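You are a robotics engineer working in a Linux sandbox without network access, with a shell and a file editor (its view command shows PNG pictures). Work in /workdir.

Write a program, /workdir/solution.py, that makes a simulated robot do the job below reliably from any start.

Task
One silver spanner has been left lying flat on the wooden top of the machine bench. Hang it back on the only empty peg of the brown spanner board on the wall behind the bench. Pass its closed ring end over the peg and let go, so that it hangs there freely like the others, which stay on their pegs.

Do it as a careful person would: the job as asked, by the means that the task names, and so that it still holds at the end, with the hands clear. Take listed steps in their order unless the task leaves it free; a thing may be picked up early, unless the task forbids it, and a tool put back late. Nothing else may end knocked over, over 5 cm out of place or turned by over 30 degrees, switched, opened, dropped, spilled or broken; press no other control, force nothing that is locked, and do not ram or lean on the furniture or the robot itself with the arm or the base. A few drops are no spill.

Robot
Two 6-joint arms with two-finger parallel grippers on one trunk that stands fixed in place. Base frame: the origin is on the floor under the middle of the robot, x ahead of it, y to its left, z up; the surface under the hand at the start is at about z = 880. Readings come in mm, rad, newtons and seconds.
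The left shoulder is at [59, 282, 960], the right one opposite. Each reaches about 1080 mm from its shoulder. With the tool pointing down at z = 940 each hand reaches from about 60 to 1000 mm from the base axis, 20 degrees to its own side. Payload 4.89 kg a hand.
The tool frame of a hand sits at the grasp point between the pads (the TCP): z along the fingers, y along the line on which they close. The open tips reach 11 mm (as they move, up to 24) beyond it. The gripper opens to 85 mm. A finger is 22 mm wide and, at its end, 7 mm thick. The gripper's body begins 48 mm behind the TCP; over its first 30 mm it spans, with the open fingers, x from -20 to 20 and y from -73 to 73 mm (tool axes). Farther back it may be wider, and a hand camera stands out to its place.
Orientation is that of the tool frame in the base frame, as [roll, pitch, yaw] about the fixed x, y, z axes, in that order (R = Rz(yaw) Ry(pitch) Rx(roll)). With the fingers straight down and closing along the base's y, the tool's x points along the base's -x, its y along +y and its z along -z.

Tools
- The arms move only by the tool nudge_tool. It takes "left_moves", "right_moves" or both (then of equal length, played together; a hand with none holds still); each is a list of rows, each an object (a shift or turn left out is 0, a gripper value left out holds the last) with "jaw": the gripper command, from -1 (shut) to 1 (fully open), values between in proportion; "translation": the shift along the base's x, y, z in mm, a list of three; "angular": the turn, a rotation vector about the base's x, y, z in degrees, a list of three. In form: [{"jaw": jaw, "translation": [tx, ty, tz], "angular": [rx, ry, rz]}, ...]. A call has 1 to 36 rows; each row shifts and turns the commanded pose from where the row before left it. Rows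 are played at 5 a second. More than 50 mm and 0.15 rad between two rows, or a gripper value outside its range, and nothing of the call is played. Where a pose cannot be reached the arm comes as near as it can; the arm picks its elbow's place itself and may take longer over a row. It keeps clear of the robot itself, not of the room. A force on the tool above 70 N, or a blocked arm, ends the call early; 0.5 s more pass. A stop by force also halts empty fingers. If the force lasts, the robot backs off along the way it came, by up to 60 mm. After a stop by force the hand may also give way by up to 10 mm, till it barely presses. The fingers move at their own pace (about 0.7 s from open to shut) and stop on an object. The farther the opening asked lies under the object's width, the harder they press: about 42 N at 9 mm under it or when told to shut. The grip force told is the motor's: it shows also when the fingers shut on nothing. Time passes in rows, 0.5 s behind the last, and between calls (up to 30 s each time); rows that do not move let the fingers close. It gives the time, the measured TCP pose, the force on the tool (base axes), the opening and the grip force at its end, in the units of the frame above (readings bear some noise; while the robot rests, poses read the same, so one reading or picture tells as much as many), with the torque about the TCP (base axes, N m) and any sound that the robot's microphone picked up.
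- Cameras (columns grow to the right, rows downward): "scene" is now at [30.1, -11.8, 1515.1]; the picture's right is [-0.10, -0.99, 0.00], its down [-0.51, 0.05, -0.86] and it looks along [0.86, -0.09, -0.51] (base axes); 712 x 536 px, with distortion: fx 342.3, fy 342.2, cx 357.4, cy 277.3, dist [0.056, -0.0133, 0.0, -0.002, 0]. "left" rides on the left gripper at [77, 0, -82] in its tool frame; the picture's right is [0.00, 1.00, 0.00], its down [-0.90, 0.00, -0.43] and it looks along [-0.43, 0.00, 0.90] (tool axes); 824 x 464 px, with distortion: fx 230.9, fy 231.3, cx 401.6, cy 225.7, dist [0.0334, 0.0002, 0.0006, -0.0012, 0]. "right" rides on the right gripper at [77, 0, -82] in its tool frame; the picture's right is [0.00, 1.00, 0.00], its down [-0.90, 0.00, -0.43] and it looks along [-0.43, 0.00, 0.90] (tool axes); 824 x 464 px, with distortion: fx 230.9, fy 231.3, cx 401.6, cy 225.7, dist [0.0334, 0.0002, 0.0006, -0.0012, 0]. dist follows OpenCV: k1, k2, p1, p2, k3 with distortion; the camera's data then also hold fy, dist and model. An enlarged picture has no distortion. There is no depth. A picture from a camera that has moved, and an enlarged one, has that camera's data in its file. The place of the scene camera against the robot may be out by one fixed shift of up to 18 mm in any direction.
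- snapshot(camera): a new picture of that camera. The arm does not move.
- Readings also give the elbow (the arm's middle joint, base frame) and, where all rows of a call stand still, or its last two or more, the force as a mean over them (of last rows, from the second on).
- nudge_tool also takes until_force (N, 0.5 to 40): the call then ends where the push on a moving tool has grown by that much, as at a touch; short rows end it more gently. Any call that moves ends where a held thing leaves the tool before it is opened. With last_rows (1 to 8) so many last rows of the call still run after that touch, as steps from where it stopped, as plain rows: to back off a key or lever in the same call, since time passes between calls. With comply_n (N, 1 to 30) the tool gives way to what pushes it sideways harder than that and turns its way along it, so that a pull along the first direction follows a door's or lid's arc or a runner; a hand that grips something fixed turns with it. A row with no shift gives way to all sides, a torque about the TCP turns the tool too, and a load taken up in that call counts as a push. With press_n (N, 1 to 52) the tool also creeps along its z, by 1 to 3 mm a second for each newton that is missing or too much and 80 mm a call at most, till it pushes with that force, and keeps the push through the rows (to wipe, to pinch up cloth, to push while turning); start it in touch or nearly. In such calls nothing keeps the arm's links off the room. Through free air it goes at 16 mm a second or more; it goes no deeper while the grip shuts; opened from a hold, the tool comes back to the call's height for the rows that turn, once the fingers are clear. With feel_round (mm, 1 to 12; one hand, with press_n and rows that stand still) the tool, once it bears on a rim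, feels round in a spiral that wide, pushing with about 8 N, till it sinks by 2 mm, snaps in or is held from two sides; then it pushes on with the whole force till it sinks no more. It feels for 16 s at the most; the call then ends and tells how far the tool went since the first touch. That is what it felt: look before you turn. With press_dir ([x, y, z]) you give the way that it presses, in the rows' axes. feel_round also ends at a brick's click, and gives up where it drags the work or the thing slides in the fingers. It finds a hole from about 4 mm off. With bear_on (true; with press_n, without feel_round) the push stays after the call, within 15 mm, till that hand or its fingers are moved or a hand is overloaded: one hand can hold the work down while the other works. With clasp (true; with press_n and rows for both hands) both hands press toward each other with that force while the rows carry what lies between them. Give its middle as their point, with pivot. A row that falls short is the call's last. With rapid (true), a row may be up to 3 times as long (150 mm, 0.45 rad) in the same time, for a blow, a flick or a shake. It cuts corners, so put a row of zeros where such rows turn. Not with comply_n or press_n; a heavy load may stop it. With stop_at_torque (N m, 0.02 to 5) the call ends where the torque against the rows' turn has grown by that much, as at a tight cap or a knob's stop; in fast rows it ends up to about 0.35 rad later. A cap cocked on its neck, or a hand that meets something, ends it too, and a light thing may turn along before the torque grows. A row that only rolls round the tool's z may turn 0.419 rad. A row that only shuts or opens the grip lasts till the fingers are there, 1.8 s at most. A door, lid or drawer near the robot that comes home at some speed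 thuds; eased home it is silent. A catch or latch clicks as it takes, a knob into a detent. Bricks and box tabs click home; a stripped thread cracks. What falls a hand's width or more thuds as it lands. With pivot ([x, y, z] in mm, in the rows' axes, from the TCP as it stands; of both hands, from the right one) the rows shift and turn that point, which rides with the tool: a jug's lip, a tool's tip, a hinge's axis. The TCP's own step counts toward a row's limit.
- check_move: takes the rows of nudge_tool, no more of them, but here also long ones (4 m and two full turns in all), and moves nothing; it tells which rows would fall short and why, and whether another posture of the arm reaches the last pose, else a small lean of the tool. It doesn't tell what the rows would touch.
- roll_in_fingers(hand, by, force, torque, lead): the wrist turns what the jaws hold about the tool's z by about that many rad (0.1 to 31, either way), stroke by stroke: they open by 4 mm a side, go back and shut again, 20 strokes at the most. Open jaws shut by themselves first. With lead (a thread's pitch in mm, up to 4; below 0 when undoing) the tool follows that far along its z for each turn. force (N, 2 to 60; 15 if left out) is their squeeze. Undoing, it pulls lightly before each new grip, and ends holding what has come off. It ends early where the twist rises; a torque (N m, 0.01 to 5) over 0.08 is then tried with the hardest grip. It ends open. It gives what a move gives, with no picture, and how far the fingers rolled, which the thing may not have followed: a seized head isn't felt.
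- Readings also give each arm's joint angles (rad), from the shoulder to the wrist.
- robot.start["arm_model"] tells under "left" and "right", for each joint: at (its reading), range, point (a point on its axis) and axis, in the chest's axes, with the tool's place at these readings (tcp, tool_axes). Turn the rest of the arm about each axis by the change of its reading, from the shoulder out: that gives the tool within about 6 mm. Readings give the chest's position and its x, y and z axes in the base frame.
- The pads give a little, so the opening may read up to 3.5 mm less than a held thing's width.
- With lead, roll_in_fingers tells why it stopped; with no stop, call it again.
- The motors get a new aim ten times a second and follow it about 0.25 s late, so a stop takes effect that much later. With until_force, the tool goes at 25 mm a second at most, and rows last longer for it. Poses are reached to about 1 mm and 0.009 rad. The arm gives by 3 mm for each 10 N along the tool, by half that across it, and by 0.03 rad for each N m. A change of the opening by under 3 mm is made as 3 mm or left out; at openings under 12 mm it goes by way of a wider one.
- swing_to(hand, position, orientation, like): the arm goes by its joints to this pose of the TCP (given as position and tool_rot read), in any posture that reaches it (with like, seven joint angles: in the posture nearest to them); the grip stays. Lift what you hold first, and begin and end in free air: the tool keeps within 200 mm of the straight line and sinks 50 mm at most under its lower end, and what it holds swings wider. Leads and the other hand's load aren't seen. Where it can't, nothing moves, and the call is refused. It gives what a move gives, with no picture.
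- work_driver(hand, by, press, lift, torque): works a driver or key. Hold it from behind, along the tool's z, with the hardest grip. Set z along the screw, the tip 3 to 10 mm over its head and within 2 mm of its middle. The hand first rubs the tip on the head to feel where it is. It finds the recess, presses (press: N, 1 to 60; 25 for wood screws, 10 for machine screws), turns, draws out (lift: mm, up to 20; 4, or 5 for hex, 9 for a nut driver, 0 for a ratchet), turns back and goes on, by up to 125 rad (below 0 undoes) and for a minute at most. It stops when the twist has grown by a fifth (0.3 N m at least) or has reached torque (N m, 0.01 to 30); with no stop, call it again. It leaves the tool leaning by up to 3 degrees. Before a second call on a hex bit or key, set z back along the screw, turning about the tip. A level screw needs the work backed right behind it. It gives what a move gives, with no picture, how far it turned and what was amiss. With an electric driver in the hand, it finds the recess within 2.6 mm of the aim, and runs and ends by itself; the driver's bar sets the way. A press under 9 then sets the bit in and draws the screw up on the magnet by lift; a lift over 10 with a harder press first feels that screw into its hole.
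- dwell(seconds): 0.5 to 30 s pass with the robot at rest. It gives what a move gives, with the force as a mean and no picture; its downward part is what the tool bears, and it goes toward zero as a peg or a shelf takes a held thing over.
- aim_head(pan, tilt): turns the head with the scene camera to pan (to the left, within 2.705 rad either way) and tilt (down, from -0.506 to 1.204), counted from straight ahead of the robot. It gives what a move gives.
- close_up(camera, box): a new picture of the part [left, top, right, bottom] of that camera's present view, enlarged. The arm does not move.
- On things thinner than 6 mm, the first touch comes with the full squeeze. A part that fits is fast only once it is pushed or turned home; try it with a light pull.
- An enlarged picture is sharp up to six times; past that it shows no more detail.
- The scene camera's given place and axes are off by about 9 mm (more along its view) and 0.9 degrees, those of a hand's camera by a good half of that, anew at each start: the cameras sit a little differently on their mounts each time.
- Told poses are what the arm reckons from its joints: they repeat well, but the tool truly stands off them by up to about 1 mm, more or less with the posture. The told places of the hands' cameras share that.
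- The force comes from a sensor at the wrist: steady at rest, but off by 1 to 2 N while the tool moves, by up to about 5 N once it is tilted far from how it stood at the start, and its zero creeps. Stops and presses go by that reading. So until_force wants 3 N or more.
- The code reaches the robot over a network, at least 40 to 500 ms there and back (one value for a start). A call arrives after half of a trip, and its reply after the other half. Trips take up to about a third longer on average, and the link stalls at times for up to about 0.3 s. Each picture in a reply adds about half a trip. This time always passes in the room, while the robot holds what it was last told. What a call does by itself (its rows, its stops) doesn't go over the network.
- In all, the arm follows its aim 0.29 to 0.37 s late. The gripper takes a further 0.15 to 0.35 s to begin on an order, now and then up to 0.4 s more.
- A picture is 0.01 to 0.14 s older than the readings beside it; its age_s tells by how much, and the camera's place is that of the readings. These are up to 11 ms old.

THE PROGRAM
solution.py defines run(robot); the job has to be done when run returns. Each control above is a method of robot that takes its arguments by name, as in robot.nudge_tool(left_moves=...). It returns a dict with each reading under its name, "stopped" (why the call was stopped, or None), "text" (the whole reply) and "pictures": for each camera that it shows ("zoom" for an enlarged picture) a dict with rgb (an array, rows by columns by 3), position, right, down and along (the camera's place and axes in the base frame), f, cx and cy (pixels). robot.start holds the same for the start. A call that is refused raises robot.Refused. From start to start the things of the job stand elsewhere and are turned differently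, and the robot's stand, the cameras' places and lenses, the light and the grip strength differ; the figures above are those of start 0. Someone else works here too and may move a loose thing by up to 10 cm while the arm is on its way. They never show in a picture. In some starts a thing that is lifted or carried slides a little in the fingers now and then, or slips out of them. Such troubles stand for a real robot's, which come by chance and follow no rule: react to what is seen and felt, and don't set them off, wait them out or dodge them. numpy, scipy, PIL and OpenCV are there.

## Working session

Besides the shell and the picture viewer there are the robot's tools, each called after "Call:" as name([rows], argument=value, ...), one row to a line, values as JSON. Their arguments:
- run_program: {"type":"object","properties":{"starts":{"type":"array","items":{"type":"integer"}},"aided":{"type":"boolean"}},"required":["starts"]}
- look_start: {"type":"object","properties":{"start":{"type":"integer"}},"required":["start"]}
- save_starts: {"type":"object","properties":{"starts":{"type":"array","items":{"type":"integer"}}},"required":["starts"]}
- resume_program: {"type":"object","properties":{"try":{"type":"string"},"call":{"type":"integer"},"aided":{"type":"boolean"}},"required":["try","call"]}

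Start 0 reads:
clock: 0.0
left_position: [512.7, 281.8, 1229.5]
left_tool_rot: [3.141, 0.0, -3.142]
left_contact_force: [0.0, 0.0, 0.0]
left_ft_torque: [0.0, 0.0, 0.0]
left_grip_width: 85.1
left_grip_force: 0.1
left_joint angles: [0.009, -0.066, 0.0, 1.412, 1.346, 1.571, 0.009]
left_elbow: [31.8, 413.0, 1384.1]
right_position: [512.3, -281.8, 1230.0]
right_tool_rot: [3.142, 0.002, 3.14]
right_contact_force: [0.0, 0.0, 0.0]
right_ft_torque: [0.0, 0.0, 0.0]
right_grip_width: 85.1
right_grip_force: 0.0
right_joint angles: [0.009, -0.068, 0.0, 1.412, 1.346, 1.571, 0.01]
right_elbow: [30.9, -413.1, 1383.9]
chest position: [-0.1, -0.0, 960.2]
chest axes: [[1.0, 0.0, 0.0], [0.0, 1.0, 0.0], [0.0, 0.0, 1.0]]
head pan, tilt: [-0.101, 0.534]
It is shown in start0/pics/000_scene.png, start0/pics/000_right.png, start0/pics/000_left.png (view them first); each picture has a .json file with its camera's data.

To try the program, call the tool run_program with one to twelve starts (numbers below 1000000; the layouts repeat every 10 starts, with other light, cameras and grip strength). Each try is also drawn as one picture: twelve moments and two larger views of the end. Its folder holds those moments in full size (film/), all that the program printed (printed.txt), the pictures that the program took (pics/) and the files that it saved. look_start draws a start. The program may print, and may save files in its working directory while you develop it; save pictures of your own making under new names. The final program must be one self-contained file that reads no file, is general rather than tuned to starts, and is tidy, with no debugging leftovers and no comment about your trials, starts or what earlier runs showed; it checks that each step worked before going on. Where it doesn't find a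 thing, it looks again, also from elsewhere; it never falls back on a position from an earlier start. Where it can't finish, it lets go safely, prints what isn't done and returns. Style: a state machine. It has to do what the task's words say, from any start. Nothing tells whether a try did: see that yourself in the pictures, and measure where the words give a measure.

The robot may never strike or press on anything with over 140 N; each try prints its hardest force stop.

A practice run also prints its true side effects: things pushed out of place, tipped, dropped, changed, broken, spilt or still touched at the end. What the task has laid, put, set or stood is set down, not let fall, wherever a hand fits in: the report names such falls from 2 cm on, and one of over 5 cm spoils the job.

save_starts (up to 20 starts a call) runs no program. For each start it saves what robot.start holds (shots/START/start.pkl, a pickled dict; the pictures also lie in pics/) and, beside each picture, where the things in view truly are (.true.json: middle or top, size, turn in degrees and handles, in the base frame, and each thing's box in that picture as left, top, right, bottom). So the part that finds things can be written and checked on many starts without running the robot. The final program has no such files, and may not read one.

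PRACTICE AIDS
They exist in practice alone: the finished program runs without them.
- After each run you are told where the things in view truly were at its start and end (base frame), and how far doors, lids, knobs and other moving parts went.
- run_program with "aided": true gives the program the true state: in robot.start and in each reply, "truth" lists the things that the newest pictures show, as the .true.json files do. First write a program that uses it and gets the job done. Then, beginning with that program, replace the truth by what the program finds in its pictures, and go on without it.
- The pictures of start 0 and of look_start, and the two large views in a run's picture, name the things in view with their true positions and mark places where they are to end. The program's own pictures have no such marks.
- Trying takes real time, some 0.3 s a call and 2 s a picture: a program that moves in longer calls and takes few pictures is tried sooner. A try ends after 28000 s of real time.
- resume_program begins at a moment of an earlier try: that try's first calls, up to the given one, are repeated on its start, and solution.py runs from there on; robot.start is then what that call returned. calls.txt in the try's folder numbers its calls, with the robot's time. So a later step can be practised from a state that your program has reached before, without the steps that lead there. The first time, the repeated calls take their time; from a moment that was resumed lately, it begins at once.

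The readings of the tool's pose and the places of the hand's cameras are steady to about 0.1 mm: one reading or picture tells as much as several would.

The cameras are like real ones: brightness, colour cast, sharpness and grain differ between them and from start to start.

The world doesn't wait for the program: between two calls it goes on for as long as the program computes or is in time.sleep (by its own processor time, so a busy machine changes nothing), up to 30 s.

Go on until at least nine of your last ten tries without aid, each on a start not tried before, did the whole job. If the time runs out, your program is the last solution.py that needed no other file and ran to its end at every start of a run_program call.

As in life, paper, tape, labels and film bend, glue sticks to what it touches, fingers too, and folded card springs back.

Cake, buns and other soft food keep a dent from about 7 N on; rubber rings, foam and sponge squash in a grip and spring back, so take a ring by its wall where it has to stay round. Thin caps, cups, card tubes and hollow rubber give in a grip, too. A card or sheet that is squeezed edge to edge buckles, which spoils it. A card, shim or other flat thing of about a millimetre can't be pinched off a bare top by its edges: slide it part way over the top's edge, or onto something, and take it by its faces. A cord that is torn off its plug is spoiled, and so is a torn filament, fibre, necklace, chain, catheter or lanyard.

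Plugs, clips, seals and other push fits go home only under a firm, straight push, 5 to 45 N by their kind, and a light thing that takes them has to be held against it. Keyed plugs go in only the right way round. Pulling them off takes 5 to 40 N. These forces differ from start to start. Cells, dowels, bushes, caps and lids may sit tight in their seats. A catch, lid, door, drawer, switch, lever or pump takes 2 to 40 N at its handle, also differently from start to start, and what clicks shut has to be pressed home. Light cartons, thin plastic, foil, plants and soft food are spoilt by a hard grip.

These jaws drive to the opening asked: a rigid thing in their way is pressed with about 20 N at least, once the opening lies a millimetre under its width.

```bash
cd /workdir; ls -laR . | head -50; cat start0/pics/*.json; nproc; python3 -c "import cv2, numpy, scipy; print(cv2.__version__, numpy.__version__, scipy.__version__)"
```

```text
.:
total 16
drwxr-xr-x  4 agent agent 4096 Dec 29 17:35 .
drwxr-xr-x 22 root  root  4096 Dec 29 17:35 ..
drwxr-xr-x  2 agent agent 4096 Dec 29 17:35 pics
drwxr-xr-x  3 agent agent 4096 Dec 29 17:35 start0

./pics:
total 8
drwxr-xr-x 2 agent agent 4096 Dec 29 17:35 .
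drwxr-xr-x 4 agent agent 4096 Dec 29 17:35 ..

./start0:
total 12
drwxr-xr-x 3 agent agent 4096 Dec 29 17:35 .
drwxr-xr-x 4 agent agent 4096 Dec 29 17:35 ..
drwxr-xr-x 2 agent agent 4096 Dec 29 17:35 pics

./start0/pics:
total 1636
drwxr-xr-x 2 agent agent   4096 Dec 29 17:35 .
drwxr-xr-x 3 agent agent   4096 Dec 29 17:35 ..
-rw-r--r-- 1 agent agent    273 Jan  1  1970 000_left.json
-rw-r--r-- 1 agent agent 536768 Jan  1  1970 000_left.png
-rw-r--r-- 1 agent agent    273 Jan  1  1970 000_right.json
-rw-r--r-- 1 agent agent 548236 Jan  1  1970 000_right.png
-rw-r--r-- 1 agent agent    268 Jan  1  1970 000_scene.json
-rw-r--r-- 1 agent agent 564871 Jan  1  1970 000_scene.png
{"position": [436.0, 282.3, 1311.5], "right": [-0.0002, 1.0, -0.0009], "down": [0.9028, 0.0006, 0.4301], "along": [0.4301, -0.0007, -0.9028], "f": 230.9, "cx": 401.6, "cy": 225.7, "fy": 231.3, "dist": [0.0334, 0.0002, 0.0006, -0.0012, 0], "model": "radial", "age_s": 0.042}{"position": [435.5, -282.1, 1311.0], "right": [0.0013, 1.0, 0.0003], "down": [0.9025, -0.0013, 0.4308], "along": [0.4308, -0.0003, -0.9025], "f": 230.9, "cx": 401.6, "cy": 225.7, "fy": 231.3, "dist": [0.0334, 0.0002, 0.0006, -0.0012, 0], "model": "radial", "age_s": 0.015}{"position": [30.1, -11.8, 1515.1], "right": [-0.1017, -0.9948, 0.0], "down": [-0.506, 0.0517, -0.861], "along": [0.8565, -0.0875, -0.5087], "f": 342.3, "cx": 357.4, "cy": 277.3, "fy": 342.2, "dist": [0.056, -0.0133, 0.0, -0.002, 0], "model": "radial", "age_s": 0.042}2
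4.12.0 2.3.5 1.16.1
```

View /workdir/start0/pics/000_scene.png

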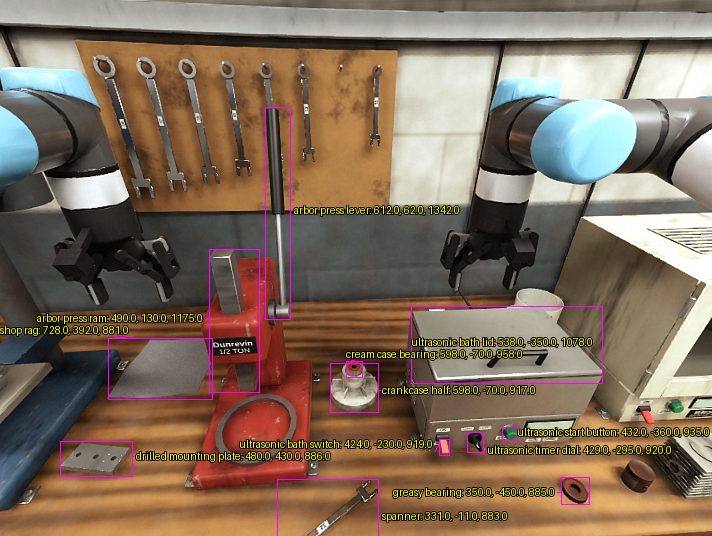

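View /workdir/start0/pics/000_right.png

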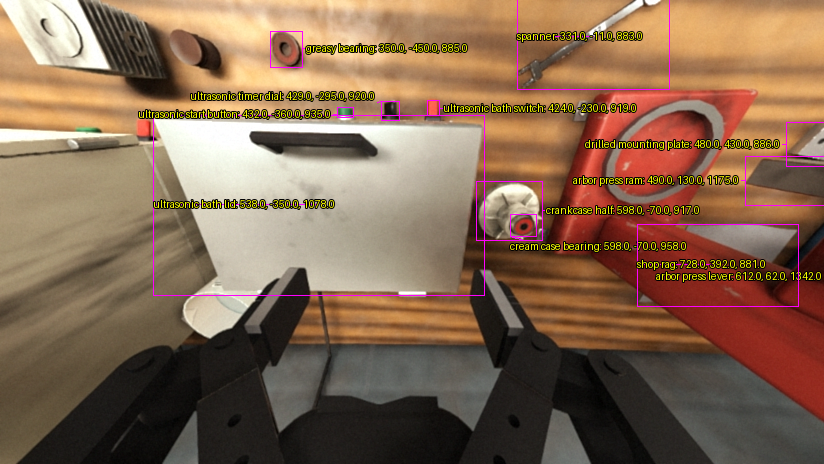

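View /workdir/start0/pics/000_left.png

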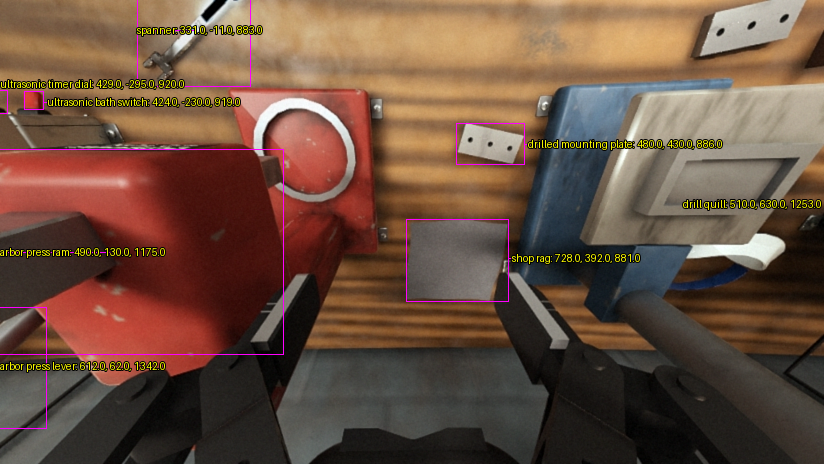

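Call:
save_starts(starts=[0,1,2,3,4,5,6,7,8,9,10,11,12,13,14,15,16,17,18,19])

```text
shots/0: start.pkl, pics/000_scene.true.json, pics/000_right.true.json, pics/000_left.true.json
shots/1: start.pkl, pics/000_scene.true.json, pics/000_right.true.json, pics/000_left.true.json
shots/2: start.pkl, pics/000_scene.true.json, pics/000_right.true.json, pics/000_left.true.json
shots/3: start.pkl, pics/000_scene.true.json, pics/000_right.true.json, pics/000_left.true.json
shots/4: start.pkl, pics/000_scene.true.json, pics/000_right.true.json, pics/000_left.true.json
shots/5: start.pkl, pics/000_scene.true.json, pics/000_right.true.json, pics/000_left.true.json
shots/6: start.pkl, pics/000_scene.true.json, pics/000_right.true.json, pics/000_left.true.json
shots/7: start.pkl, pics/000_scene.true.json, pics/000_right.true.json, pics/000_left.true.json
shots/8: start.pkl, pics/000_scene.true.json, pics/000_right.true.json, pics/000_left.true.json
shots/9: start.pkl, pics/000_scene.true.json, pics/000_right.true.json, pics/000_left.true.json
shots/10: start.pkl, pics/000_scene.true.json, pics/000_right.true.json, pics/000_left.true.json
shots/11: start.pkl, pics/000_scene.true.json, pics/000_right.true.json, pics/000_left.true.json
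shots/12: start.pkl, pics/000_scene.true.json, pics/000_right.true.json, pics/000_left.true.json
shots/13: start.pkl, pics/000_scene.true.json, pics/000_right.true.json, pics/000_left.true.json
shots/14: start.pkl, pics/000_scene.true.json, pics/000_right.true.json, pics/000_left.true.json
shots/15: start.pkl, pics/000_scene.true.json, pics/000_right.true.json, pics/000_left.true.json
shots/16: start.pkl, pics/000_scene.true.json, pics/000_right.true.json, pics/000_left.true.json
shots/17: start.pkl, pics/000_scene.true.json, pics/000_right.true.json, pics/000_left.true.json
shots/18: start.pkl, pics/000_scene.true.json, pics/000_right.true.json, pics/000_left.true.json
shots/19: start.pkl, pics/000_scene.true.json, pics/000_right.true.json, pics/000_left.true.json
```

```bash
cd /workdir; ls shots/0/pics; cat shots/0/pics/000_scene.true.json; python3 -c "
import pickle
s=pickle.load(open('shots/0/start.pkl','rb'))
for k,v in s.items():
    if k=='pictures':
        for c,p in v.items(): print(c,{a:(b if a!='rgb' else b.shape) for a,b in p.items()})
    else: print(k,repr(v))
"
```

```text
000_left.json
000_left.png
000_left.true.json
000_right.json
000_right.png
000_right.true.json
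000_scene.json
000_scene.png
000_scene.true.json
{"time_s": 0.0, "things": [{"name": "spanner", "centre": [331.0, -11.0, 883.0], "size": [28.0, 192.0, 7.0], "yaw": 33.0, "tilt": 0, "foot_top_z": [879.0, 887.0], "box": [277, 479, 378, 556]}, {"name": "seventh spanner peg", "top": [963.0, -65.0, 1547.0], "size": [6.0, 50.0], "yaw": -90.0}, {"name": "arbor press ram", "centre": [490.0, 130.0, 1175.0], "moves": "slides", "axis": [0.0, 0.0, -1.0], "now": 0.0, "shut_open": [0.0, 78.0], "box": [209, 249, 259, 392]}, {"name": "ultrasonic bath lid", "centre": [538.0, -350.0, 1078.0], "handles": [[452.0, -350.0, 1121.0]], "moves": "turns", "axis": [0.0, 1.0, 0.0], "pivot": [643.0, -350.0, 1082.0], "now": -0.0, "shut_open": [0.0, 100.0], "box": [411, 306, 602, 383]}, {"name": "arbor press lever", "centre": [612.0, 62.0, 1342.0], "handles": [[644.0, 62.0, 1412.0]], "moves": "turns", "axis": [0.0, -1.0, 0.0], "pivot": [535.0, 62.0, 1170.0], "now": 0.0, "shut_open": [0.0, 124.0], "box": [265, 107, 290, 319]}, {"name": "ultrasonic start button", "centre": [432.0, -360.0, 935.0], "handles": [[424.0, -360.0, 935.0]], "moves": "slides", "axis": [1.0, 0.0, 0.0], "now": -0.0, "shut_open": [0.0, 5.0], "box": [502, 427, 517, 440]}, {"name": "ultrasonic timer dial", "centre": [429.0, -295.0, 920.0], "handles": [[423.0, -295.0, 920.0]], "moves": "turns", "axis": [1.0, 0.0, 0.0], "pivot": [440.0, -295.0, 920.0], "now": 0.0, "shut_open": [0.0, 60.0], "box": [467, 432, 483, 452]}, {"name": "ultrasonic bath switch", "centre": [424.0, -230.0, 919.0], "handles": [[417.0, -230.0, 916.0]], "moves": "turns", "axis": [0.0, 1.0, 0.0], "pivot": [437.0, -230.0, 925.0], "now": -25.0, "shut_open": [-25.0, 25.0], "box": [439, 439, 449, 455]}, {"name": "drill quill", "centre": [510.0, 630.0, 1253.0], "moves": "slides",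 "axis": [0.0, 0.0, -1.0], "now": -0.0, "shut_open": [0.0, 70.0]}, {"name": "cream case bearing", "centre": [598.0, -70.0, 958.0], "moves": "slides", "axis": [0.0, 0.0, -1.0], "now": 0.0, "shut_open": [0.0, 10.0], "box": [346, 361, 362, 377]}, {"name": "drilled mounting plate", "centre": [480.0, 430.0, 886.0], "size": [100.0, 46.0, 12.0], "yaw": 78.0, "tilt": 0, "foot_top_z": [880.0, 892.0], "box": [60, 441, 132, 476]}, {"name": "crankcase half", "centre": [598.0, -70.0, 917.0], "size": [110.0, 110.0, 74.0], "yaw": 90.0, "tilt": 0, "foot_top_z": [880.0, 954.0], "box": [330, 363, 378, 412]}, {"name": "greasy bearing", "centre": [350.0, -450.0, 885.0], "size": [39.0, 39.0, 10.0], "yaw": 90.0, "tilt": 0, "foot_top_z": [880.0, 890.0], "box": [561, 477, 589, 504]}, {"name": "shop rag", "centre": [728.0, 392.0, 881.0], "corners": [[628.0, 295.0, 881.0], [827.0, 288.0, 881.0], [833.0, 486.0, 881.0], [634.0, 492.0, 881.0]], "top_z": 881.0, "own_corners": [[827.0, 288.0, 881.0], [833.0, 486.0, 881.0], [634.0, 492.0, 881.0], [628.0, 295.0, 881.0]], "lies_open": 1.0, "box": [108, 338, 212, 399]}]}stopped None
text 'clock: 0.0\nleft_position: [512.7, 281.8, 1229.5]\nleft_tool_rot: [3.141, 0.0, -3.142]\nleft_contact_force: [0.0, 0.0, 0.0]\nleft_ft_torque: [0.0, 0.0, 0.0]\nleft_grip_width: 85.1\nleft_grip_force: 0.1\nleft_joint angles: [0.009, -0.066, 0.0, 1.412, 1.346, 1.571, 0.009]\nleft_elbow: [31.8, 413.0, 1384.1]\nright_position: [512.3, -281.8, 1230.0]\nright_tool_rot: [3.142, 0.002, 3.14]\nright_contact_force: [0.0, 0.0, 0.0]\nright_ft_torque: [0.0, 0.0, 0.0]\nright_grip_width: 85.1\nright_grip_force: 0.0\nright_joint angles: [0.009, -0.068, 0.0, 1.412, 1.346, 1.571, 0.01]\nright_elbow: [30.9, -413.1, 1383.9]\nchest position: [-0.1, -0.0, 960.2]\nchest axes: [[1.0, 0.0, 0.0], [0.0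, 1.0, 0.0], [0.0, 0.0, 1.0]]\nhead pan, tilt: [-0.101, 0.534]'
clock 0.0
left_position [512.7, 281.8, 1229.5]
left_tool_rot [3.141, 0.0, -3.142]
left_contact_force [0.0, 0.0, 0.0]
left_ft_torque [0.0, 0.0, 0.0]
left_grip_width 85.1
left_grip_force 0.1
left_joint angles [0.009, -0.066, 0.0, 1.412, 1.346, 1.571, 0.009]
left_elbow [31.8, 413.0, 1384.1]
right_position [512.3, -281.8, 1230.0]
right_tool_rot [3.142, 0.002, 3.14]
right_contact_force [0.0, 0.0, 0.0]
right_ft_torque [0.0, 0.0, 0.0]
right_grip_width 85.1
right_grip_force 0.0
right_joint angles [0.009, -0.068, 0.0, 1.412, 1.346, 1.571, 0.01]
right_elbow [30.9, -413.1, 1383.9]
chest position [-0.1, -0.0, 960.2]
chest axes [[1.0, 0.0, 0.0], [0.0, 1.0, 0.0], [0.0, 0.0, 1.0]]
head pan, tilt [-0.101, 0.534]
scene {'position': array([  30.1,  -11.8, 1515.1]), 'right': array([-0.1017, -0.9948,  0.    ]), 'down': array([-0.506 ,  0.0517, -0.861 ]), 'along': array([ 0.8565, -0.0875, -0.5087]), 'f': 342.3, 'cx': 357.4, 'cy': 277.3, 'fy': 342.2, 'dist': array([ 0.056 , -0.0133,  0.    , -0.002 ,  0.    ]), 'model': 'radial', 'age_s': 0.042, 'rgb': (536, 712, 3)}
right {'position': array([ 435.5, -282.1, 1311. ]), 'right': array([1.3e-03, 1.0e+00, 3.0e-04]), 'down': array([ 0.9025, -0.0013,  0.4308]), 'along': array([ 4.308e-01, -3.000e-04, -9.025e-01]), 'f': 230.9, 'cx': 401.6, 'cy': 225.7, 'fy': 231.3, 'dist': array([ 0.0334,  0.0002,  0.0006, -0.0012,  0.    ]), 'model': 'radial', 'age_s': 0.015, 'rgb': (464, 824, 3)}
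left {'position': array([ 436. ,  282.3, 1311.5]), 'right': array([-2.e-04,  1.e+00, -9.e-04]), 'down': array([9.028e-01, 6.000e-04, 4.301e-01]), 'along': array([ 4.301e-01, -7.000e-04, -9.028e-01]), 'f': 230.9, 'cx': 401.6, 'cy': 225.7, 'fy': 231.3, 'dist': array([ 0.0334,  0.0002,  0.0006, -0.0012,  0.    ]), 'model': 'radial', 'age_s': 0.042, 'rgb': (464, 824, 3)}
arm_model {'left': {'at': [0.00908, -0.06615, 0.0, 1.41162, 1.34547, 1.5701, 0.00942], 'range': [[-2.96706, 2.96706], [-1.65806, 1.95477], [0.0, 0.0], [0.03491, 2.86234], [-1.15192, 4.76475], [-2.96706, 2.96706], [-3.05433, 3.05433]], 'point': [[60.0, 420.0, 0.0], [58.7, 282.0, 0.0], [58.7, 282.0, 0.0], [31.9, 413.3, 424.1], [413.9, 409.8, 511.6], [412.8, 282.8, 511.6], [512.8, 281.8, 411.6]], 'axis': [[0.0, 0.0, -1.0], [0.0091, 1.0, 0.0], [0.0, 0.0, 0.0], [0.0091, 1.0, 0.0], [-0.0091, -1.0, 0.0], [1.0, -0.0091, -0.0001], [0.0001, 0.0006, 1.0]], 'slides': [False, False, False, False, False, False, False], 'tcp': [512.8, 281.7, 269.6], 'tool_axes': [[-1.0, -0.0004, 0.0001], [-0.0004, 1.0, -0.0006], [-0.0001, -0.0006, -1.0]]}, 'right': {'at': [0.0089, -0.06789, 0.0, 1.41284, 1.346, 1.57027, 0.00995], 'range': [[-2.96706, 2.96706], [-1.65806, 1.95477], [0.0, 0.0], [0.03491, 2.86234], [-1.15192, 4.76475], [-2.96706, 2.96706], [-3.05433, 3.05433]], 'point': [[60.0, -420.0, 0.0], [58.8, -282.0, 0.0], [58.8, -282.0, 0.0], [31.1, -413.3, 424.0], [413.2, -409.9, 511.8], [412.1, -282.9, 511.8], [512.1, -281.9, 411.9]], 'axis': [[0.0, 0.0, 1.0], [-0.0089, 1.0, 0.0], [0.0, 0.0, 0.0], [-0.0089, 1.0, 0.0], [0.0089, -1.0, 0.0], [-1.0, -0.0089, -0.001], [0.001, 0.0005, -1.0]], 'slides': [False, False, False, False, False, False, False], 'tcp': [512.3, -281.9, 269.8], 'tool_axes': [[-1.0, 0.0011, -0.001], [0.0011, 1.0, 0.0005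], [0.001, 0.0005, -1.0]]}}
```

```bash
cd /workdir; mkdir -p tmp; python3 -c "
import pickle,cv2,numpy as np
ims=[]
for i in range(20):
    s=pickle.load(open(f'shots/{i}/start.pkl','rb'))
    im=s['pictures']['scene']['rgb'][:,:,::-1].copy()
    cv2.putText(im,str(i),(10,30),0,1,(0,255,0),2)
    ims.append(im); print(i,im.shape)
ims=[cv2.resize(i,(712,536)) for i in ims]
cv2.imwrite('tmp/a.png',np.vstack([np.hstack(ims[0:2]),np.hstack(ims[2:4])]))
cv2.imwrite('tmp/b.png',np.vstack([np.hstack(ims[4:7]),np.hstack(ims[7:10])]))
cv2.imwrite('tmp/c.png',np.vstack([np.hstack(ims[10:13]),np.hstack(ims[13:16])]))
"
```

```text
0 (536, 712, 3)
1 (536, 712, 3)
2 (536, 712, 3)
3 (536, 712, 3)
4 (536, 712, 3)
5 (536, 712, 3)
6 (536, 712, 3)
7 (536, 712, 3)
8 (536, 712, 3)
9 (536, 712, 3)
10 (536, 712, 3)
11 (536, 712, 3)
12 (536, 712, 3)
13 (536, 712, 3)
14 (536, 712, 3)
15 (536, 712, 3)
16 (536, 712, 3)
17 (536, 712, 3)
18 (536, 712, 3)
19 (536, 712, 3)
```

View /workdir/tmp/a.png

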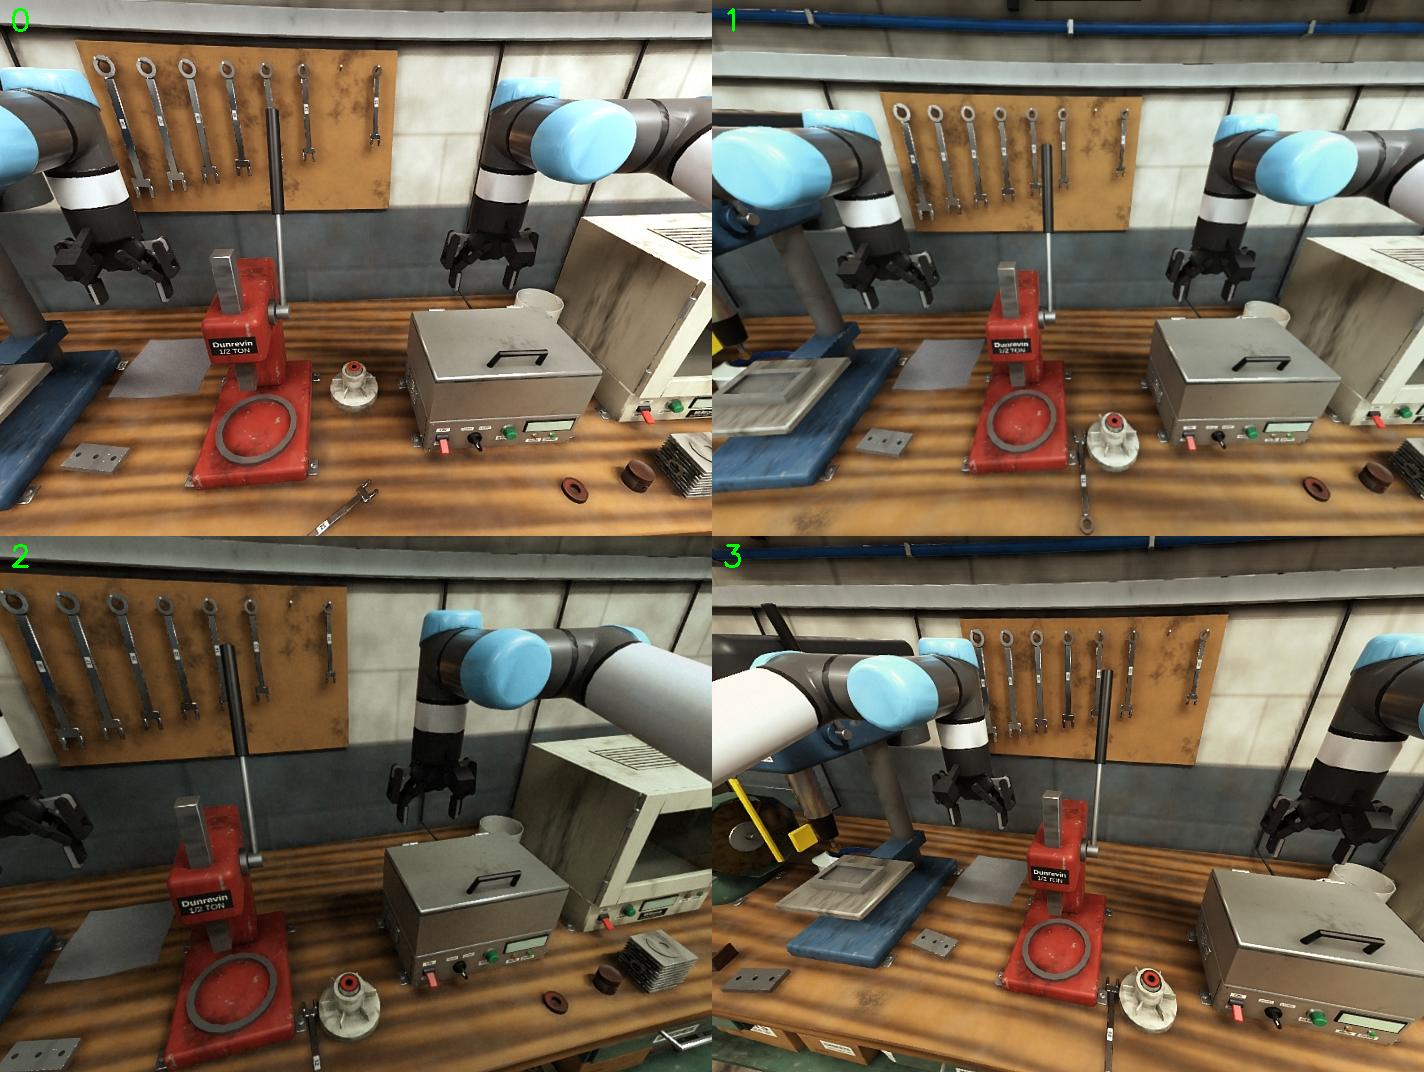

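View /workdir/tmp/b.png

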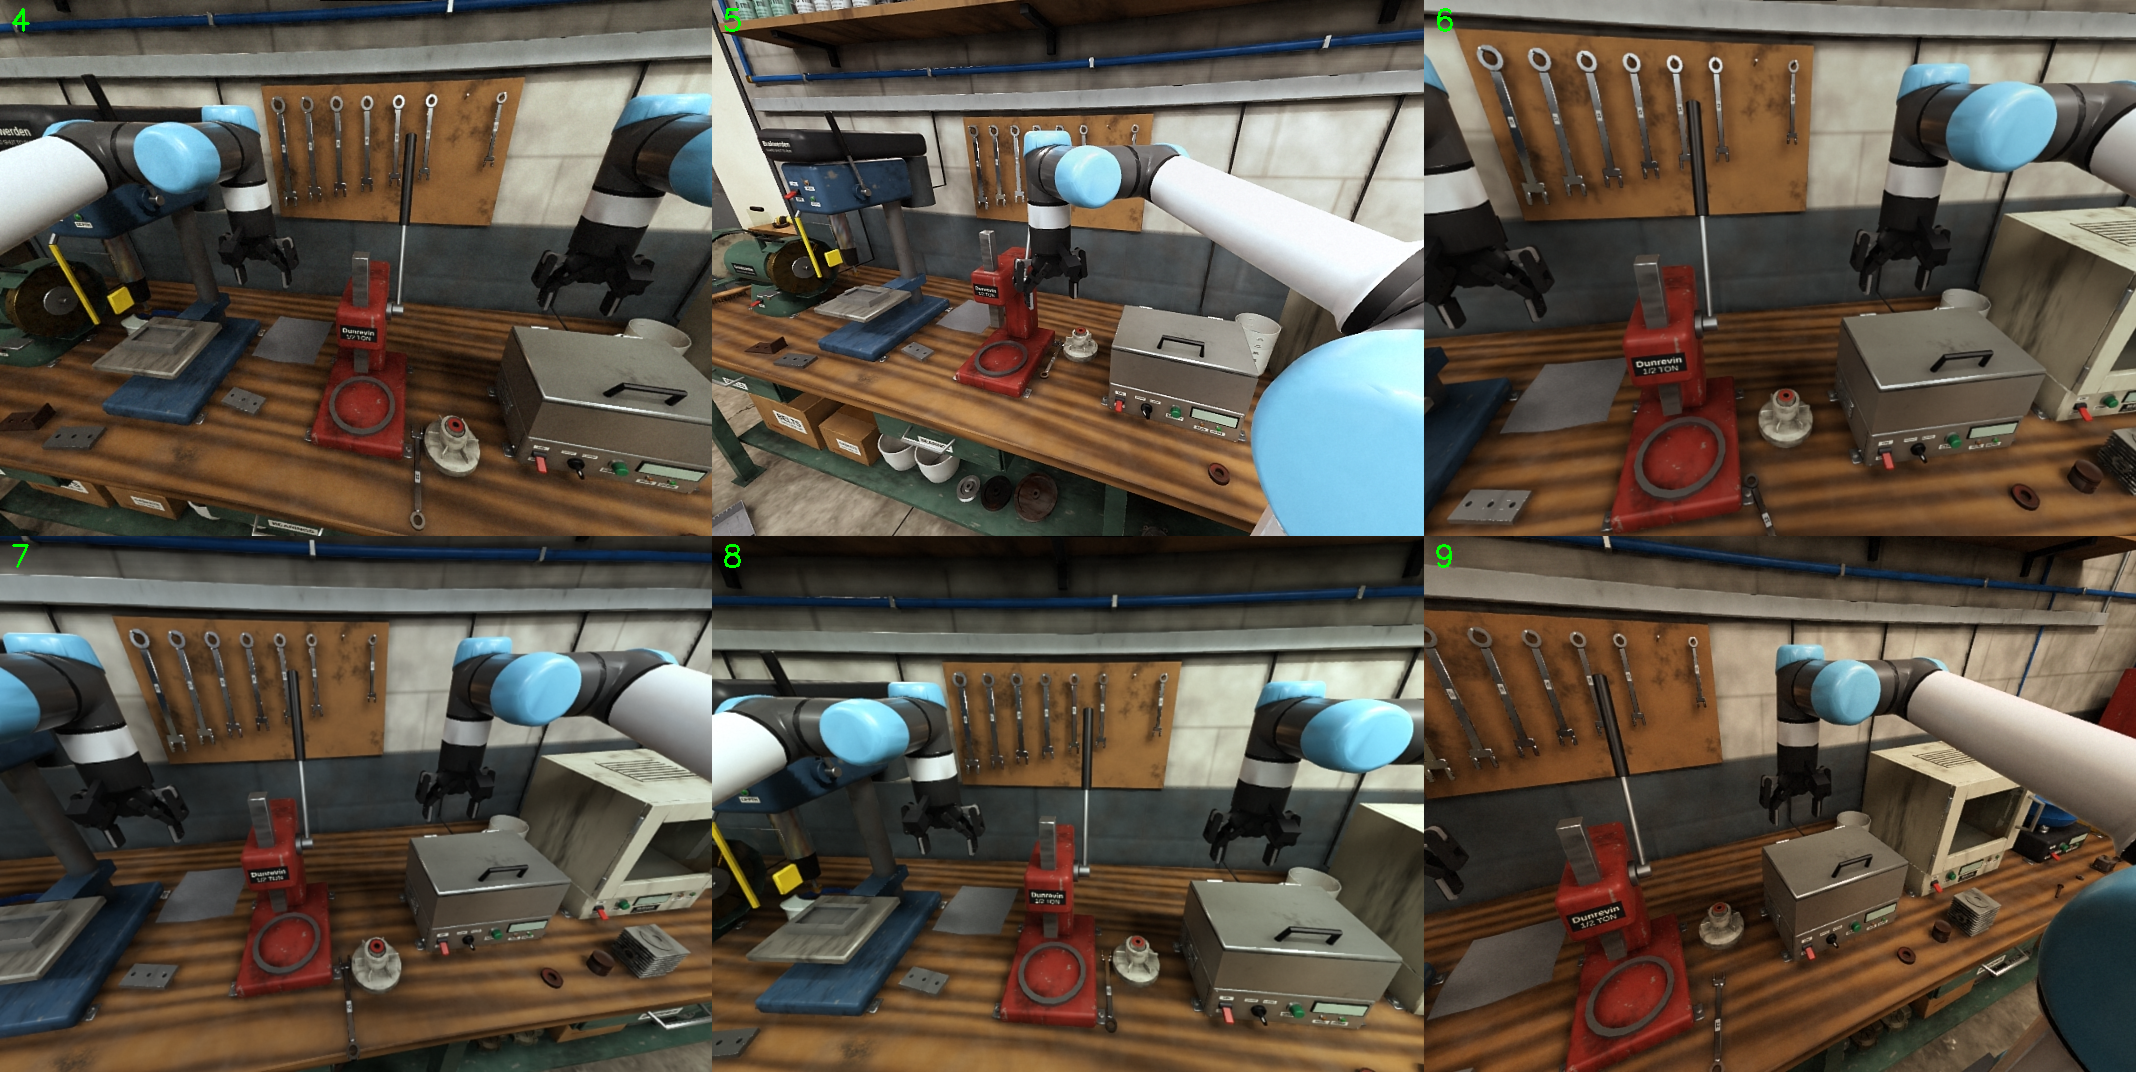

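```bash
cd /workdir; python3 -c "
import pickle,json
for i in range(20):
    s=pickle.load(open(f'shots/{i}/start.pkl','rb'))
    T={}
    for c in ['scene','left','right']:
        for t in json.load(open(f'shots/{i}/pics/000_{c}.true.json'))['things']: T[t['name']]=t
    sp=T.get('spanner',{})
    pg=[(k,v['top'],v['size'],v['yaw']) for k,v in T.items() if 'peg' in k]
    print(i,sp.get('centre'),sp.get('size'),sp.get('yaw'),pg,T.get('arbor press lever',{}).get('handles'),T.get('arbor press ram',{}).get('centre'),s['left_position'],s['head pan, tilt'])
"
```

```text
0 [331.0, -11.0, 883.0] [28.0, 192.0, 7.0] 33.0 [('seventh spanner peg', [963.0, -65.0, 1547.0], [6.0, 50.0], -90.0)] [[644.0, 62.0, 1412.0]] [490.0, 130.0, 1175.0] [512.7, 281.8, 1229.5] [-0.101, 0.534]
1 [391.0, -50.0, 883.0] [28.0, 192.0, 7.0] 90.0 [('seventh spanner peg', [963.0, -115.0, 1547.0], [6.0, 50.0], -90.0)] [[644.0, 12.0, 1412.0]] [490.0, 80.0, 1175.0] [512.7, 281.9, 1229.4] [-0.051, 0.487]
2 [368.0, -50.0, 883.0] [28.0, 192.0, 7.0] 90.0 [('seventh spanner peg', [963.0, -115.0, 1547.0], [6.0, 50.0], -90.0)] [[644.0, 12.0, 1412.0]] [490.0, 80.0, 1175.0] [512.8, 281.8, 1228.7] [-0.243, 0.499]
3 [373.0, 0.0, 883.0] [28.0, 192.0, 7.0] 90.0 [('seventh spanner peg', [963.0, -65.0, 1547.0], [6.0, 50.0], -90.0)] [[644.0, 62.0, 1412.0]] [490.0, 130.0, 1175.0] [513.0, 281.9, 1229.8] [0.188, 0.501]
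4 [389.0, -50.0, 883.0] [28.0, 192.0, 7.0] 90.0 [('seventh spanner peg', [963.0, -115.0, 1547.0], [6.0, 50.0], -90.0)] [[644.0, 12.0, 1412.0]] [490.0, 80.0, 1175.0] [512.8, 282.3, 1230.1] [0.154, 0.515]
5 [732.0, -378.0, 883.0] [28.0, 192.0, 7.0] 45.0 [('seventh spanner peg', [953.0, -692.0, 1547.0], [6.0, 50.0], -135.0)] [[817.0, -376.0, 1412.0]] [757.0, -219.0, 1175.0] [512.9, 282.1, 1229.7] [-0.482, 0.44]
6 [366.0, -62.0, 883.0] [28.0, 192.0, 7.0] -74.0 [('seventh spanner peg', [963.0, -115.0, 1547.0], [6.0, 50.0], -90.0)] [[644.0, 12.0, 1412.0]] [490.0, 80.0, 1175.0] [512.7, 282.3, 1229.6] [-0.164, 0.499]
7 [365.0, -50.0, 883.0] [28.0, 192.0, 7.0] 90.0 [('seventh spanner peg', [963.0, -115.0, 1547.0], [6.0, 50.0], -90.0)] [[644.0, 12.0, 1412.0]] [490.0, 80.0, 1175.0] [512.3, 282.0, 1229.2] [-0.148, 0.536]
8 [493.0, -50.0, 883.0] [28.0, 192.0, 7.0] 90.0 [('seventh spanner peg', [963.0, -115.0, 1547.0], [6.0, 50.0], -90.0)] [[644.0, 12.0, 1412.0]] [490.0, 80.0, 1175.0] [512.4, 281.8, 1229.9] [0.061, 0.419]
9 [397.0, -63.0, 883.0] [28.0, 192.0, 7.0] 76.0 [('seventh spanner peg', [963.0, -115.0, 1547.0], [6.0, 50.0], -90.0)] [[644.0, 12.0, 1412.0]] [490.0, 80.0, 1175.0] [513.2, 281.8, 1229.9] [-0.41, 0.496]
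10 [331.0, -11.0, 883.0] [28.0, 192.0, 7.0] 33.0 [('seventh spanner peg', [963.0, -65.0, 1547.0], [6.0, 50.0], -90.0)] [[644.0, 62.0, 1412.0]] [490.0, 130.0, 1175.0] [512.8, 282.0, 1230.3] [0.024, 0.517]
11 [391.0, -50.0, 883.0] [28.0, 192.0, 7.0] 90.0 [('seventh spanner peg', [963.0, -115.0, 1547.0], [6.0, 50.0], -90.0)] [[644.0, 12.0, 1412.0]] [490.0, 80.0, 1175.0] [512.6, 282.0, 1228.8] [0.082, 0.482]
12 [368.0, -50.0, 883.0] [28.0, 192.0, 7.0] 90.0 [('seventh spanner peg', [963.0, -115.0, 1547.0], [6.0, 50.0], -90.0)] [[644.0, 12.0, 1412.0]] [490.0, 80.0, 1175.0] [512.7, 281.9, 1229.5] [0.035, 0.496]
13 [373.0, 0.0, 883.0] [28.0, 192.0, 7.0] 90.0 [('seventh spanner peg', [963.0, -65.0, 1547.0], [6.0, 50.0], -90.0)] [[644.0, 62.0, 1412.0]] [490.0, 130.0, 1175.0] [512.4, 281.8, 1229.7] [-0.079, 0.504]
14 [389.0, -50.0, 883.0] [28.0, 192.0, 7.0] 90.0 [('seventh spanner peg', [963.0, -115.0, 1547.0], [6.0, 50.0], -90.0)] [[644.0, 12.0, 1412.0]] [490.0, 80.0, 1175.0] [513.0, 281.5, 1228.7] [-0.023, 0.497]
15 [732.0, -378.0, 883.0] [28.0, 192.0, 7.0] 45.0 [('seventh spanner peg', [953.0, -692.0, 1547.0], [6.0, 50.0], -135.0)] [[817.0, -376.0, 1412.0]] [757.0, -219.0, 1175.0] [512.4, 282.1, 1229.3] [-0.326, 0.337]
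16 [366.0, -62.0, 883.0] [28.0, 192.0, 7.0] -74.0 [('seventh spanner peg', [963.0, -115.0, 1547.0], [6.0, 50.0], -90.0)] [[644.0, 12.0, 1412.0]] [490.0, 80.0, 1175.0] [512.7, 282.1, 1229.5] [0.113, 0.531]
17 [365.0, -50.0, 883.0] [28.0, 192.0, 7.0] 90.0 [('seventh spanner peg', [963.0, -115.0, 1547.0], [6.0, 50.0], -90.0)] [[644.0, 12.0, 1412.0]] [490.0, 80.0, 1175.0] [513.1, 282.0, 1229.5] [-0.11, 0.51]
18 [493.0, -50.0, 883.0] [28.0, 192.0, 7.0] 90.0 [('seventh spanner peg', [963.0, -115.0, 1547.0], [6.0, 50.0], -90.0)] [[644.0, 12.0, 1412.0]] [490.0, 80.0, 1175.0] [512.7, 282.0, 1229.4] [0.014, 0.456]
19 [397.0, -63.0, 883.0] [28.0, 192.0, 7.0] 76.0 [('seventh spanner peg', [963.0, -115.0, 1547.0], [6.0, 50.0], -90.0)] [[644.0, 12.0, 1412.0]] [490.0, 80.0, 1175.0] [512.8, 281.9, 1229.7] [-0.035, 0.478]
```

Call:
look_start(start=5)

```text
clock: 0.0
left_position: [512.9, 282.1, 1229.7]
left_tool_rot: [3.142, 0.0, 3.142]
left_contact_force: [0.0, 0.0, 0.0]
left_ft_torque: [0.0, 0.0, 0.0]
left_grip_width: 85.3
left_grip_force: 0.1
left_joint angles: [0.009, -0.066, 0.0, 1.412, 1.346, 1.571, 0.009]
left_elbow: [31.8, 413.0, 1384.1]
right_position: [512.9, -282.1, 1229.4]
right_tool_rot: [3.141, 0.0, -3.142]
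right_contact_force: [0.0, 0.0, 0.0]
right_ft_torque: [0.0, 0.0, 0.0]
right_grip_width: 85.3
right_grip_force: 0.1
right_joint angles: [0.009, -0.066, 0.0, 1.412, 1.346, 1.571, 0.009]
right_elbow: [32.0, -413.2, 1384.1]
chest position: [0.2, -0.2, 960.0]
chest axes: [[1.0, 0.0, 0.0], [0.0, 1.0, 0.0], [0.0, 0.0, 1.0]]
head pan, tilt: [-0.482, 0.44]
pictures: runs/002_start5/pics/000_scene.png, runs/002_start5/pics/000_right.png, runs/002_start5/pics/000_left.png
```

```bash
cd /workdir; python3 -c "
import pickle,json
for i in range(10):
    T={}
    for j in (i,i+10):
      for c in ['scene','left','right']:
        for t in json.load(open(f'shots/{j}/pics/000_{c}.true.json'))['things']: T[t['name']]=t
    print(i, {k:v.get('centre',v.get('top')) for k,v in T.items() if k in ('spanner','crankcase half','ultrasonic bath lid','drill quill','arbor press ram','greasy bearing','drilled mounting plate')}, len(T))
    if i in(5,9): print(list(T))
for i in range(20):
    s=pickle.load(open(f'shots/{i}/start.pkl','rb'))
    print(i,[(c,p['f'],p['rgb'].shape,np.round(p['position']).tolist()) if (np:=__import__('numpy')) else 0 for c,p in s['pictures'].items()] if 0 else [(c,p['f'],p['rgb'].shape,p['position'].round().tolist()) for c,p in s['pictures'].items()])
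" 2>&1 | tail -40
```

```text
0 {'spanner': [331.0, -11.0, 883.0], 'arbor press ram': [490.0, 130.0, 1175.0], 'ultrasonic bath lid': [538.0, -350.0, 1078.0], 'drill quill': [510.0, 630.0, 1253.0], 'drilled mounting plate': [480.0, 430.0, 886.0], 'crankcase half': [598.0, -70.0, 917.0], 'greasy bearing': [350.0, -450.0, 885.0]} 16
1 {'spanner': [391.0, -50.0, 883.0], 'ultrasonic bath lid': [538.0, -400.0, 1078.0], 'arbor press ram': [490.0, 80.0, 1175.0], 'drill quill': [510.0, 580.0, 1253.0], 'drilled mounting plate': [480.0, 380.0, 886.0], 'crankcase half': [447.0, -120.0, 917.0], 'greasy bearing': [350.0, -500.0, 885.0]} 16
2 {'spanner': [368.0, -50.0, 883.0], 'ultrasonic bath lid': [538.0, -400.0, 1078.0], 'arbor press ram': [490.0, 80.0, 1175.0], 'drill quill': [510.0, 580.0, 1253.0], 'drilled mounting plate': [480.0, 380.0, 886.0], 'crankcase half': [424.0, -120.0, 917.0], 'greasy bearing': [350.0, -500.0, 885.0]} 16
3 {'spanner': [373.0, 0.0, 883.0], 'arbor press ram': [490.0, 130.0, 1175.0], 'ultrasonic bath lid': [538.0, -350.0, 1078.0], 'drill quill': [510.0, 630.0, 1253.0], 'drilled mounting plate': [480.0, 430.0, 886.0], 'crankcase half': [429.0, -70.0, 917.0], 'greasy bearing': [350.0, -450.0, 885.0]} 16
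4 {'spanner': [389.0, -50.0, 883.0], 'ultrasonic bath lid': [538.0, -400.0, 1078.0], 'arbor press ram': [490.0, 80.0, 1175.0], 'drill quill': [510.0, 580.0, 1253.0], 'drilled mounting plate': [480.0, 380.0, 886.0], 'crankcase half': [445.0, -120.0, 917.0], 'greasy bearing': [350.0, -500.0, 885.0]} 16
5 {'spanner': [732.0, -378.0, 883.0], 'arbor press ram': [757.0, -219.0, 1175.0], 'ultrasonic bath lid': [451.0, -592.0, 1078.0], 'crankcase half': [722.0, -467.0, 917.0]} 10
['spanner', 'seventh spanner peg', 'arbor press ram', 'arbor press lever', 'ultrasonic bath switch', 'ultrasonic bath lid', 'ultrasonic timer dial', 'cream case bearing', 'ultrasonic start button', 'crankcase half']
6 {'spanner': [366.0, -62.0, 883.0], 'ultrasonic bath lid': [538.0, -400.0, 1078.0], 'arbor press ram': [490.0, 80.0, 1175.0], 'drill quill': [510.0, 580.0, 1253.0], 'drilled mounting plate': [480.0, 380.0, 886.0], 'crankcase half': [557.0, -120.0, 917.0], 'greasy bearing': [350.0, -500.0, 885.0]} 16
7 {'spanner': [365.0, -50.0, 883.0], 'ultrasonic bath lid': [538.0, -400.0, 1078.0], 'arbor press ram': [490.0, 80.0, 1175.0], 'drill quill': [510.0, 580.0, 1253.0], 'drilled mounting plate': [480.0, 380.0, 886.0], 'crankcase half': [421.0, -120.0, 917.0], 'greasy bearing': [350.0, -500.0, 885.0]} 15
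8 {'spanner': [493.0, -50.0, 883.0], 'ultrasonic bath lid': [538.0, -400.0, 1078.0], 'arbor press ram': [490.0, 80.0, 1175.0], 'drill quill': [510.0, 580.0, 1253.0], 'drilled mounting plate': [480.0, 380.0, 886.0], 'crankcase half': [549.0, -120.0, 917.0], 'greasy bearing': [350.0, -500.0, 885.0]} 16
9 {'spanner': [397.0, -63.0, 883.0], 'ultrasonic bath lid': [538.0, -400.0, 1078.0], 'arbor press ram': [490.0, 80.0, 1175.0], 'drill quill': [510.0, 580.0, 1253.0], 'drilled mounting plate': [480.0, 380.0, 886.0], 'crankcase half': [598.0, -120.0, 917.0], 'greasy bearing': [350.0, -500.0, 885.0]} 16
['spanner', 'seventh spanner peg', 'ultrasonic bath lid', 'arbor press ram', 'drill quill', 'drill guard', 'arbor press lever', 'ultrasonic bath switch', 'ultrasonic timer dial', 'cream case bearing', 'ultrasonic start button', 'drilled mounting plate', 'crankcase half', 'shop rag', 'greasy bearing', 'drill feed lever']
0 [('scene', 342.3, (536, 712, 3), [30.0, -12.0, 1515.0]), ('right', 230.9, (464, 824, 3), [436.0, -282.0, 1311.0]), ('left', 230.9, (464, 824, 3), [436.0, 282.0, 1312.0])]
1 [('scene', 293.1, (536, 712, 3), [32.0, -6.0, 1520.0]), ('right', 230.9, (464, 824, 3), [436.0, -282.0, 1311.0]), ('left', 230.9, (464, 824, 3), [436.0, 282.0, 1311.0])]
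2 [('scene', 352.5, (536, 712, 3), [28.0, -28.0, 1519.0]), ('right', 230.9, (464, 824, 3), [436.0, -282.0, 1311.0]), ('left', 230.9, (464, 824, 3), [436.0, 282.0, 1311.0])]
3 [('scene', 299.4, (536, 712, 3), [30.0, 22.0, 1519.0]), ('right', 230.9, (464, 824, 3), [436.0, -283.0, 1310.0]), ('left', 230.9, (464, 824, 3), [436.0, 282.0, 1312.0])]
4 [('scene', 292.4, (536, 712, 3), [30.0, 18.0, 1517.0]), ('right', 230.9, (464, 824, 3), [436.0, -283.0, 1311.0]), ('left', 230.9, (464, 824, 3), [436.0, 283.0, 1312.0])]
5 [('scene', 304.3, (536, 712, 3), [20.0, -56.0, 1526.0]), ('right', 230.9, (464, 824, 3), [436.0, -282.0, 1311.0]), ('left', 230.9, (464, 824, 3), [436.0, 282.0, 1311.0])]
6 [('scene', 355.3, (536, 712, 3), [30.0, -19.0, 1519.0]), ('right', 230.9, (464, 824, 3), [436.0, -282.0, 1311.0]), ('left', 230.9, (464, 824, 3), [435.0, 282.0, 1311.0])]
7 [('scene', 273.3, (536, 712, 3), [29.0, -17.0, 1515.0]), ('right', 230.9, (464, 824, 3), [437.0, -282.0, 1311.0]), ('left', 230.9, (464, 824, 3), [435.0, 283.0, 1311.0])]
8 [('scene', 291.5, (536, 712, 3), [34.0, 7.0, 1529.0]), ('right', 230.9, (464, 824, 3), [435.0, -282.0, 1311.0]), ('left', 230.9, (464, 824, 3), [436.0, 282.0, 1311.0])]
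9 [('scene', 299.8, (536, 712, 3), [22.0, -47.0, 1520.0]), ('right', 230.9, (464, 824, 3), [436.0, -282.0, 1310.0]), ('left', 230.9, (464, 824, 3), [436.0, 282.0, 1311.0])]
10 [('scene', 331.5, (536, 712, 3), [31.0, 3.0, 1517.0]), ('right', 230.9, (464, 824, 3), [436.0, -281.0, 1311.0]), ('left', 230.9, (464, 824, 3), [435.0, 282.0, 1312.0])]
11 [('scene', 359.1, (536, 712, 3), [32.0, 10.0, 1521.0]), ('right', 230.9, (464, 824, 3), [436.0, -282.0, 1311.0]), ('left', 230.9, (464, 824, 3), [436.0, 282.0, 1311.0])]
12 [('scene', 299.4, (536, 712, 3), [32.0, 4.0, 1520.0]), ('right', 230.9, (464, 824, 3), [435.0, -282.0, 1311.0]), ('left', 230.9, (464, 824, 3), [436.0, 281.0, 1311.0])]
13 [('scene', 346.4, (536, 712, 3), [32.0, -9.0, 1519.0]), ('right', 230.9, (464, 824, 3), [436.0, -282.0, 1311.0]), ('left', 230.9, (464, 824, 3), [435.0, 282.0, 1312.0])]
14 [('scene', 290.1, (536, 712, 3), [32.0, -3.0, 1519.0]), ('right', 230.9, (464, 824, 3), [436.0, -282.0, 1311.0]), ('left', 230.9, (464, 824, 3), [436.0, 282.0, 1310.0])]
15 [('scene', 280.6, (536, 712, 3), [30.0, -39.0, 1539.0]), ('right', 230.9, (464, 824, 3), [436.0, -282.0, 1311.0]), ('left', 230.9, (464, 824, 3), [435.0, 282.0, 1311.0])]
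16 [('scene', 345.3, (536, 712, 3), [30.0, 13.0, 1516.0]), ('right', 230.9, (464, 824, 3), [436.0, -282.0, 1310.0]), ('left', 230.9, (464, 824, 3), [436.0, 281.0, 1311.0])]
17 [('scene', 319.7, (536, 712, 3), [31.0, -13.0, 1518.0]), ('right', 230.9, (464, 824, 3), [436.0, -283.0, 1311.0]), ('left', 230.9, (464, 824, 3), [436.0, 282.0, 1311.0])]
18 [('scene', 369.8, (536, 712, 3), [34.0, 2.0, 1524.0]), ('right', 230.9, (464, 824, 3), [436.0, -282.0, 1311.0]), ('left', 230.9, (464, 824, 3), [436.0, 282.0, 1311.0])]
19 [('scene', 323.0, (536, 712, 3), [33.0, -4.0, 1522.0]), ('right', 230.9, (464, 824, 3), [436.0, -282.0, 1311.0]), ('left', 230.9, (464, 824, 3), [436.0, 282.0, 1311.0])]
```

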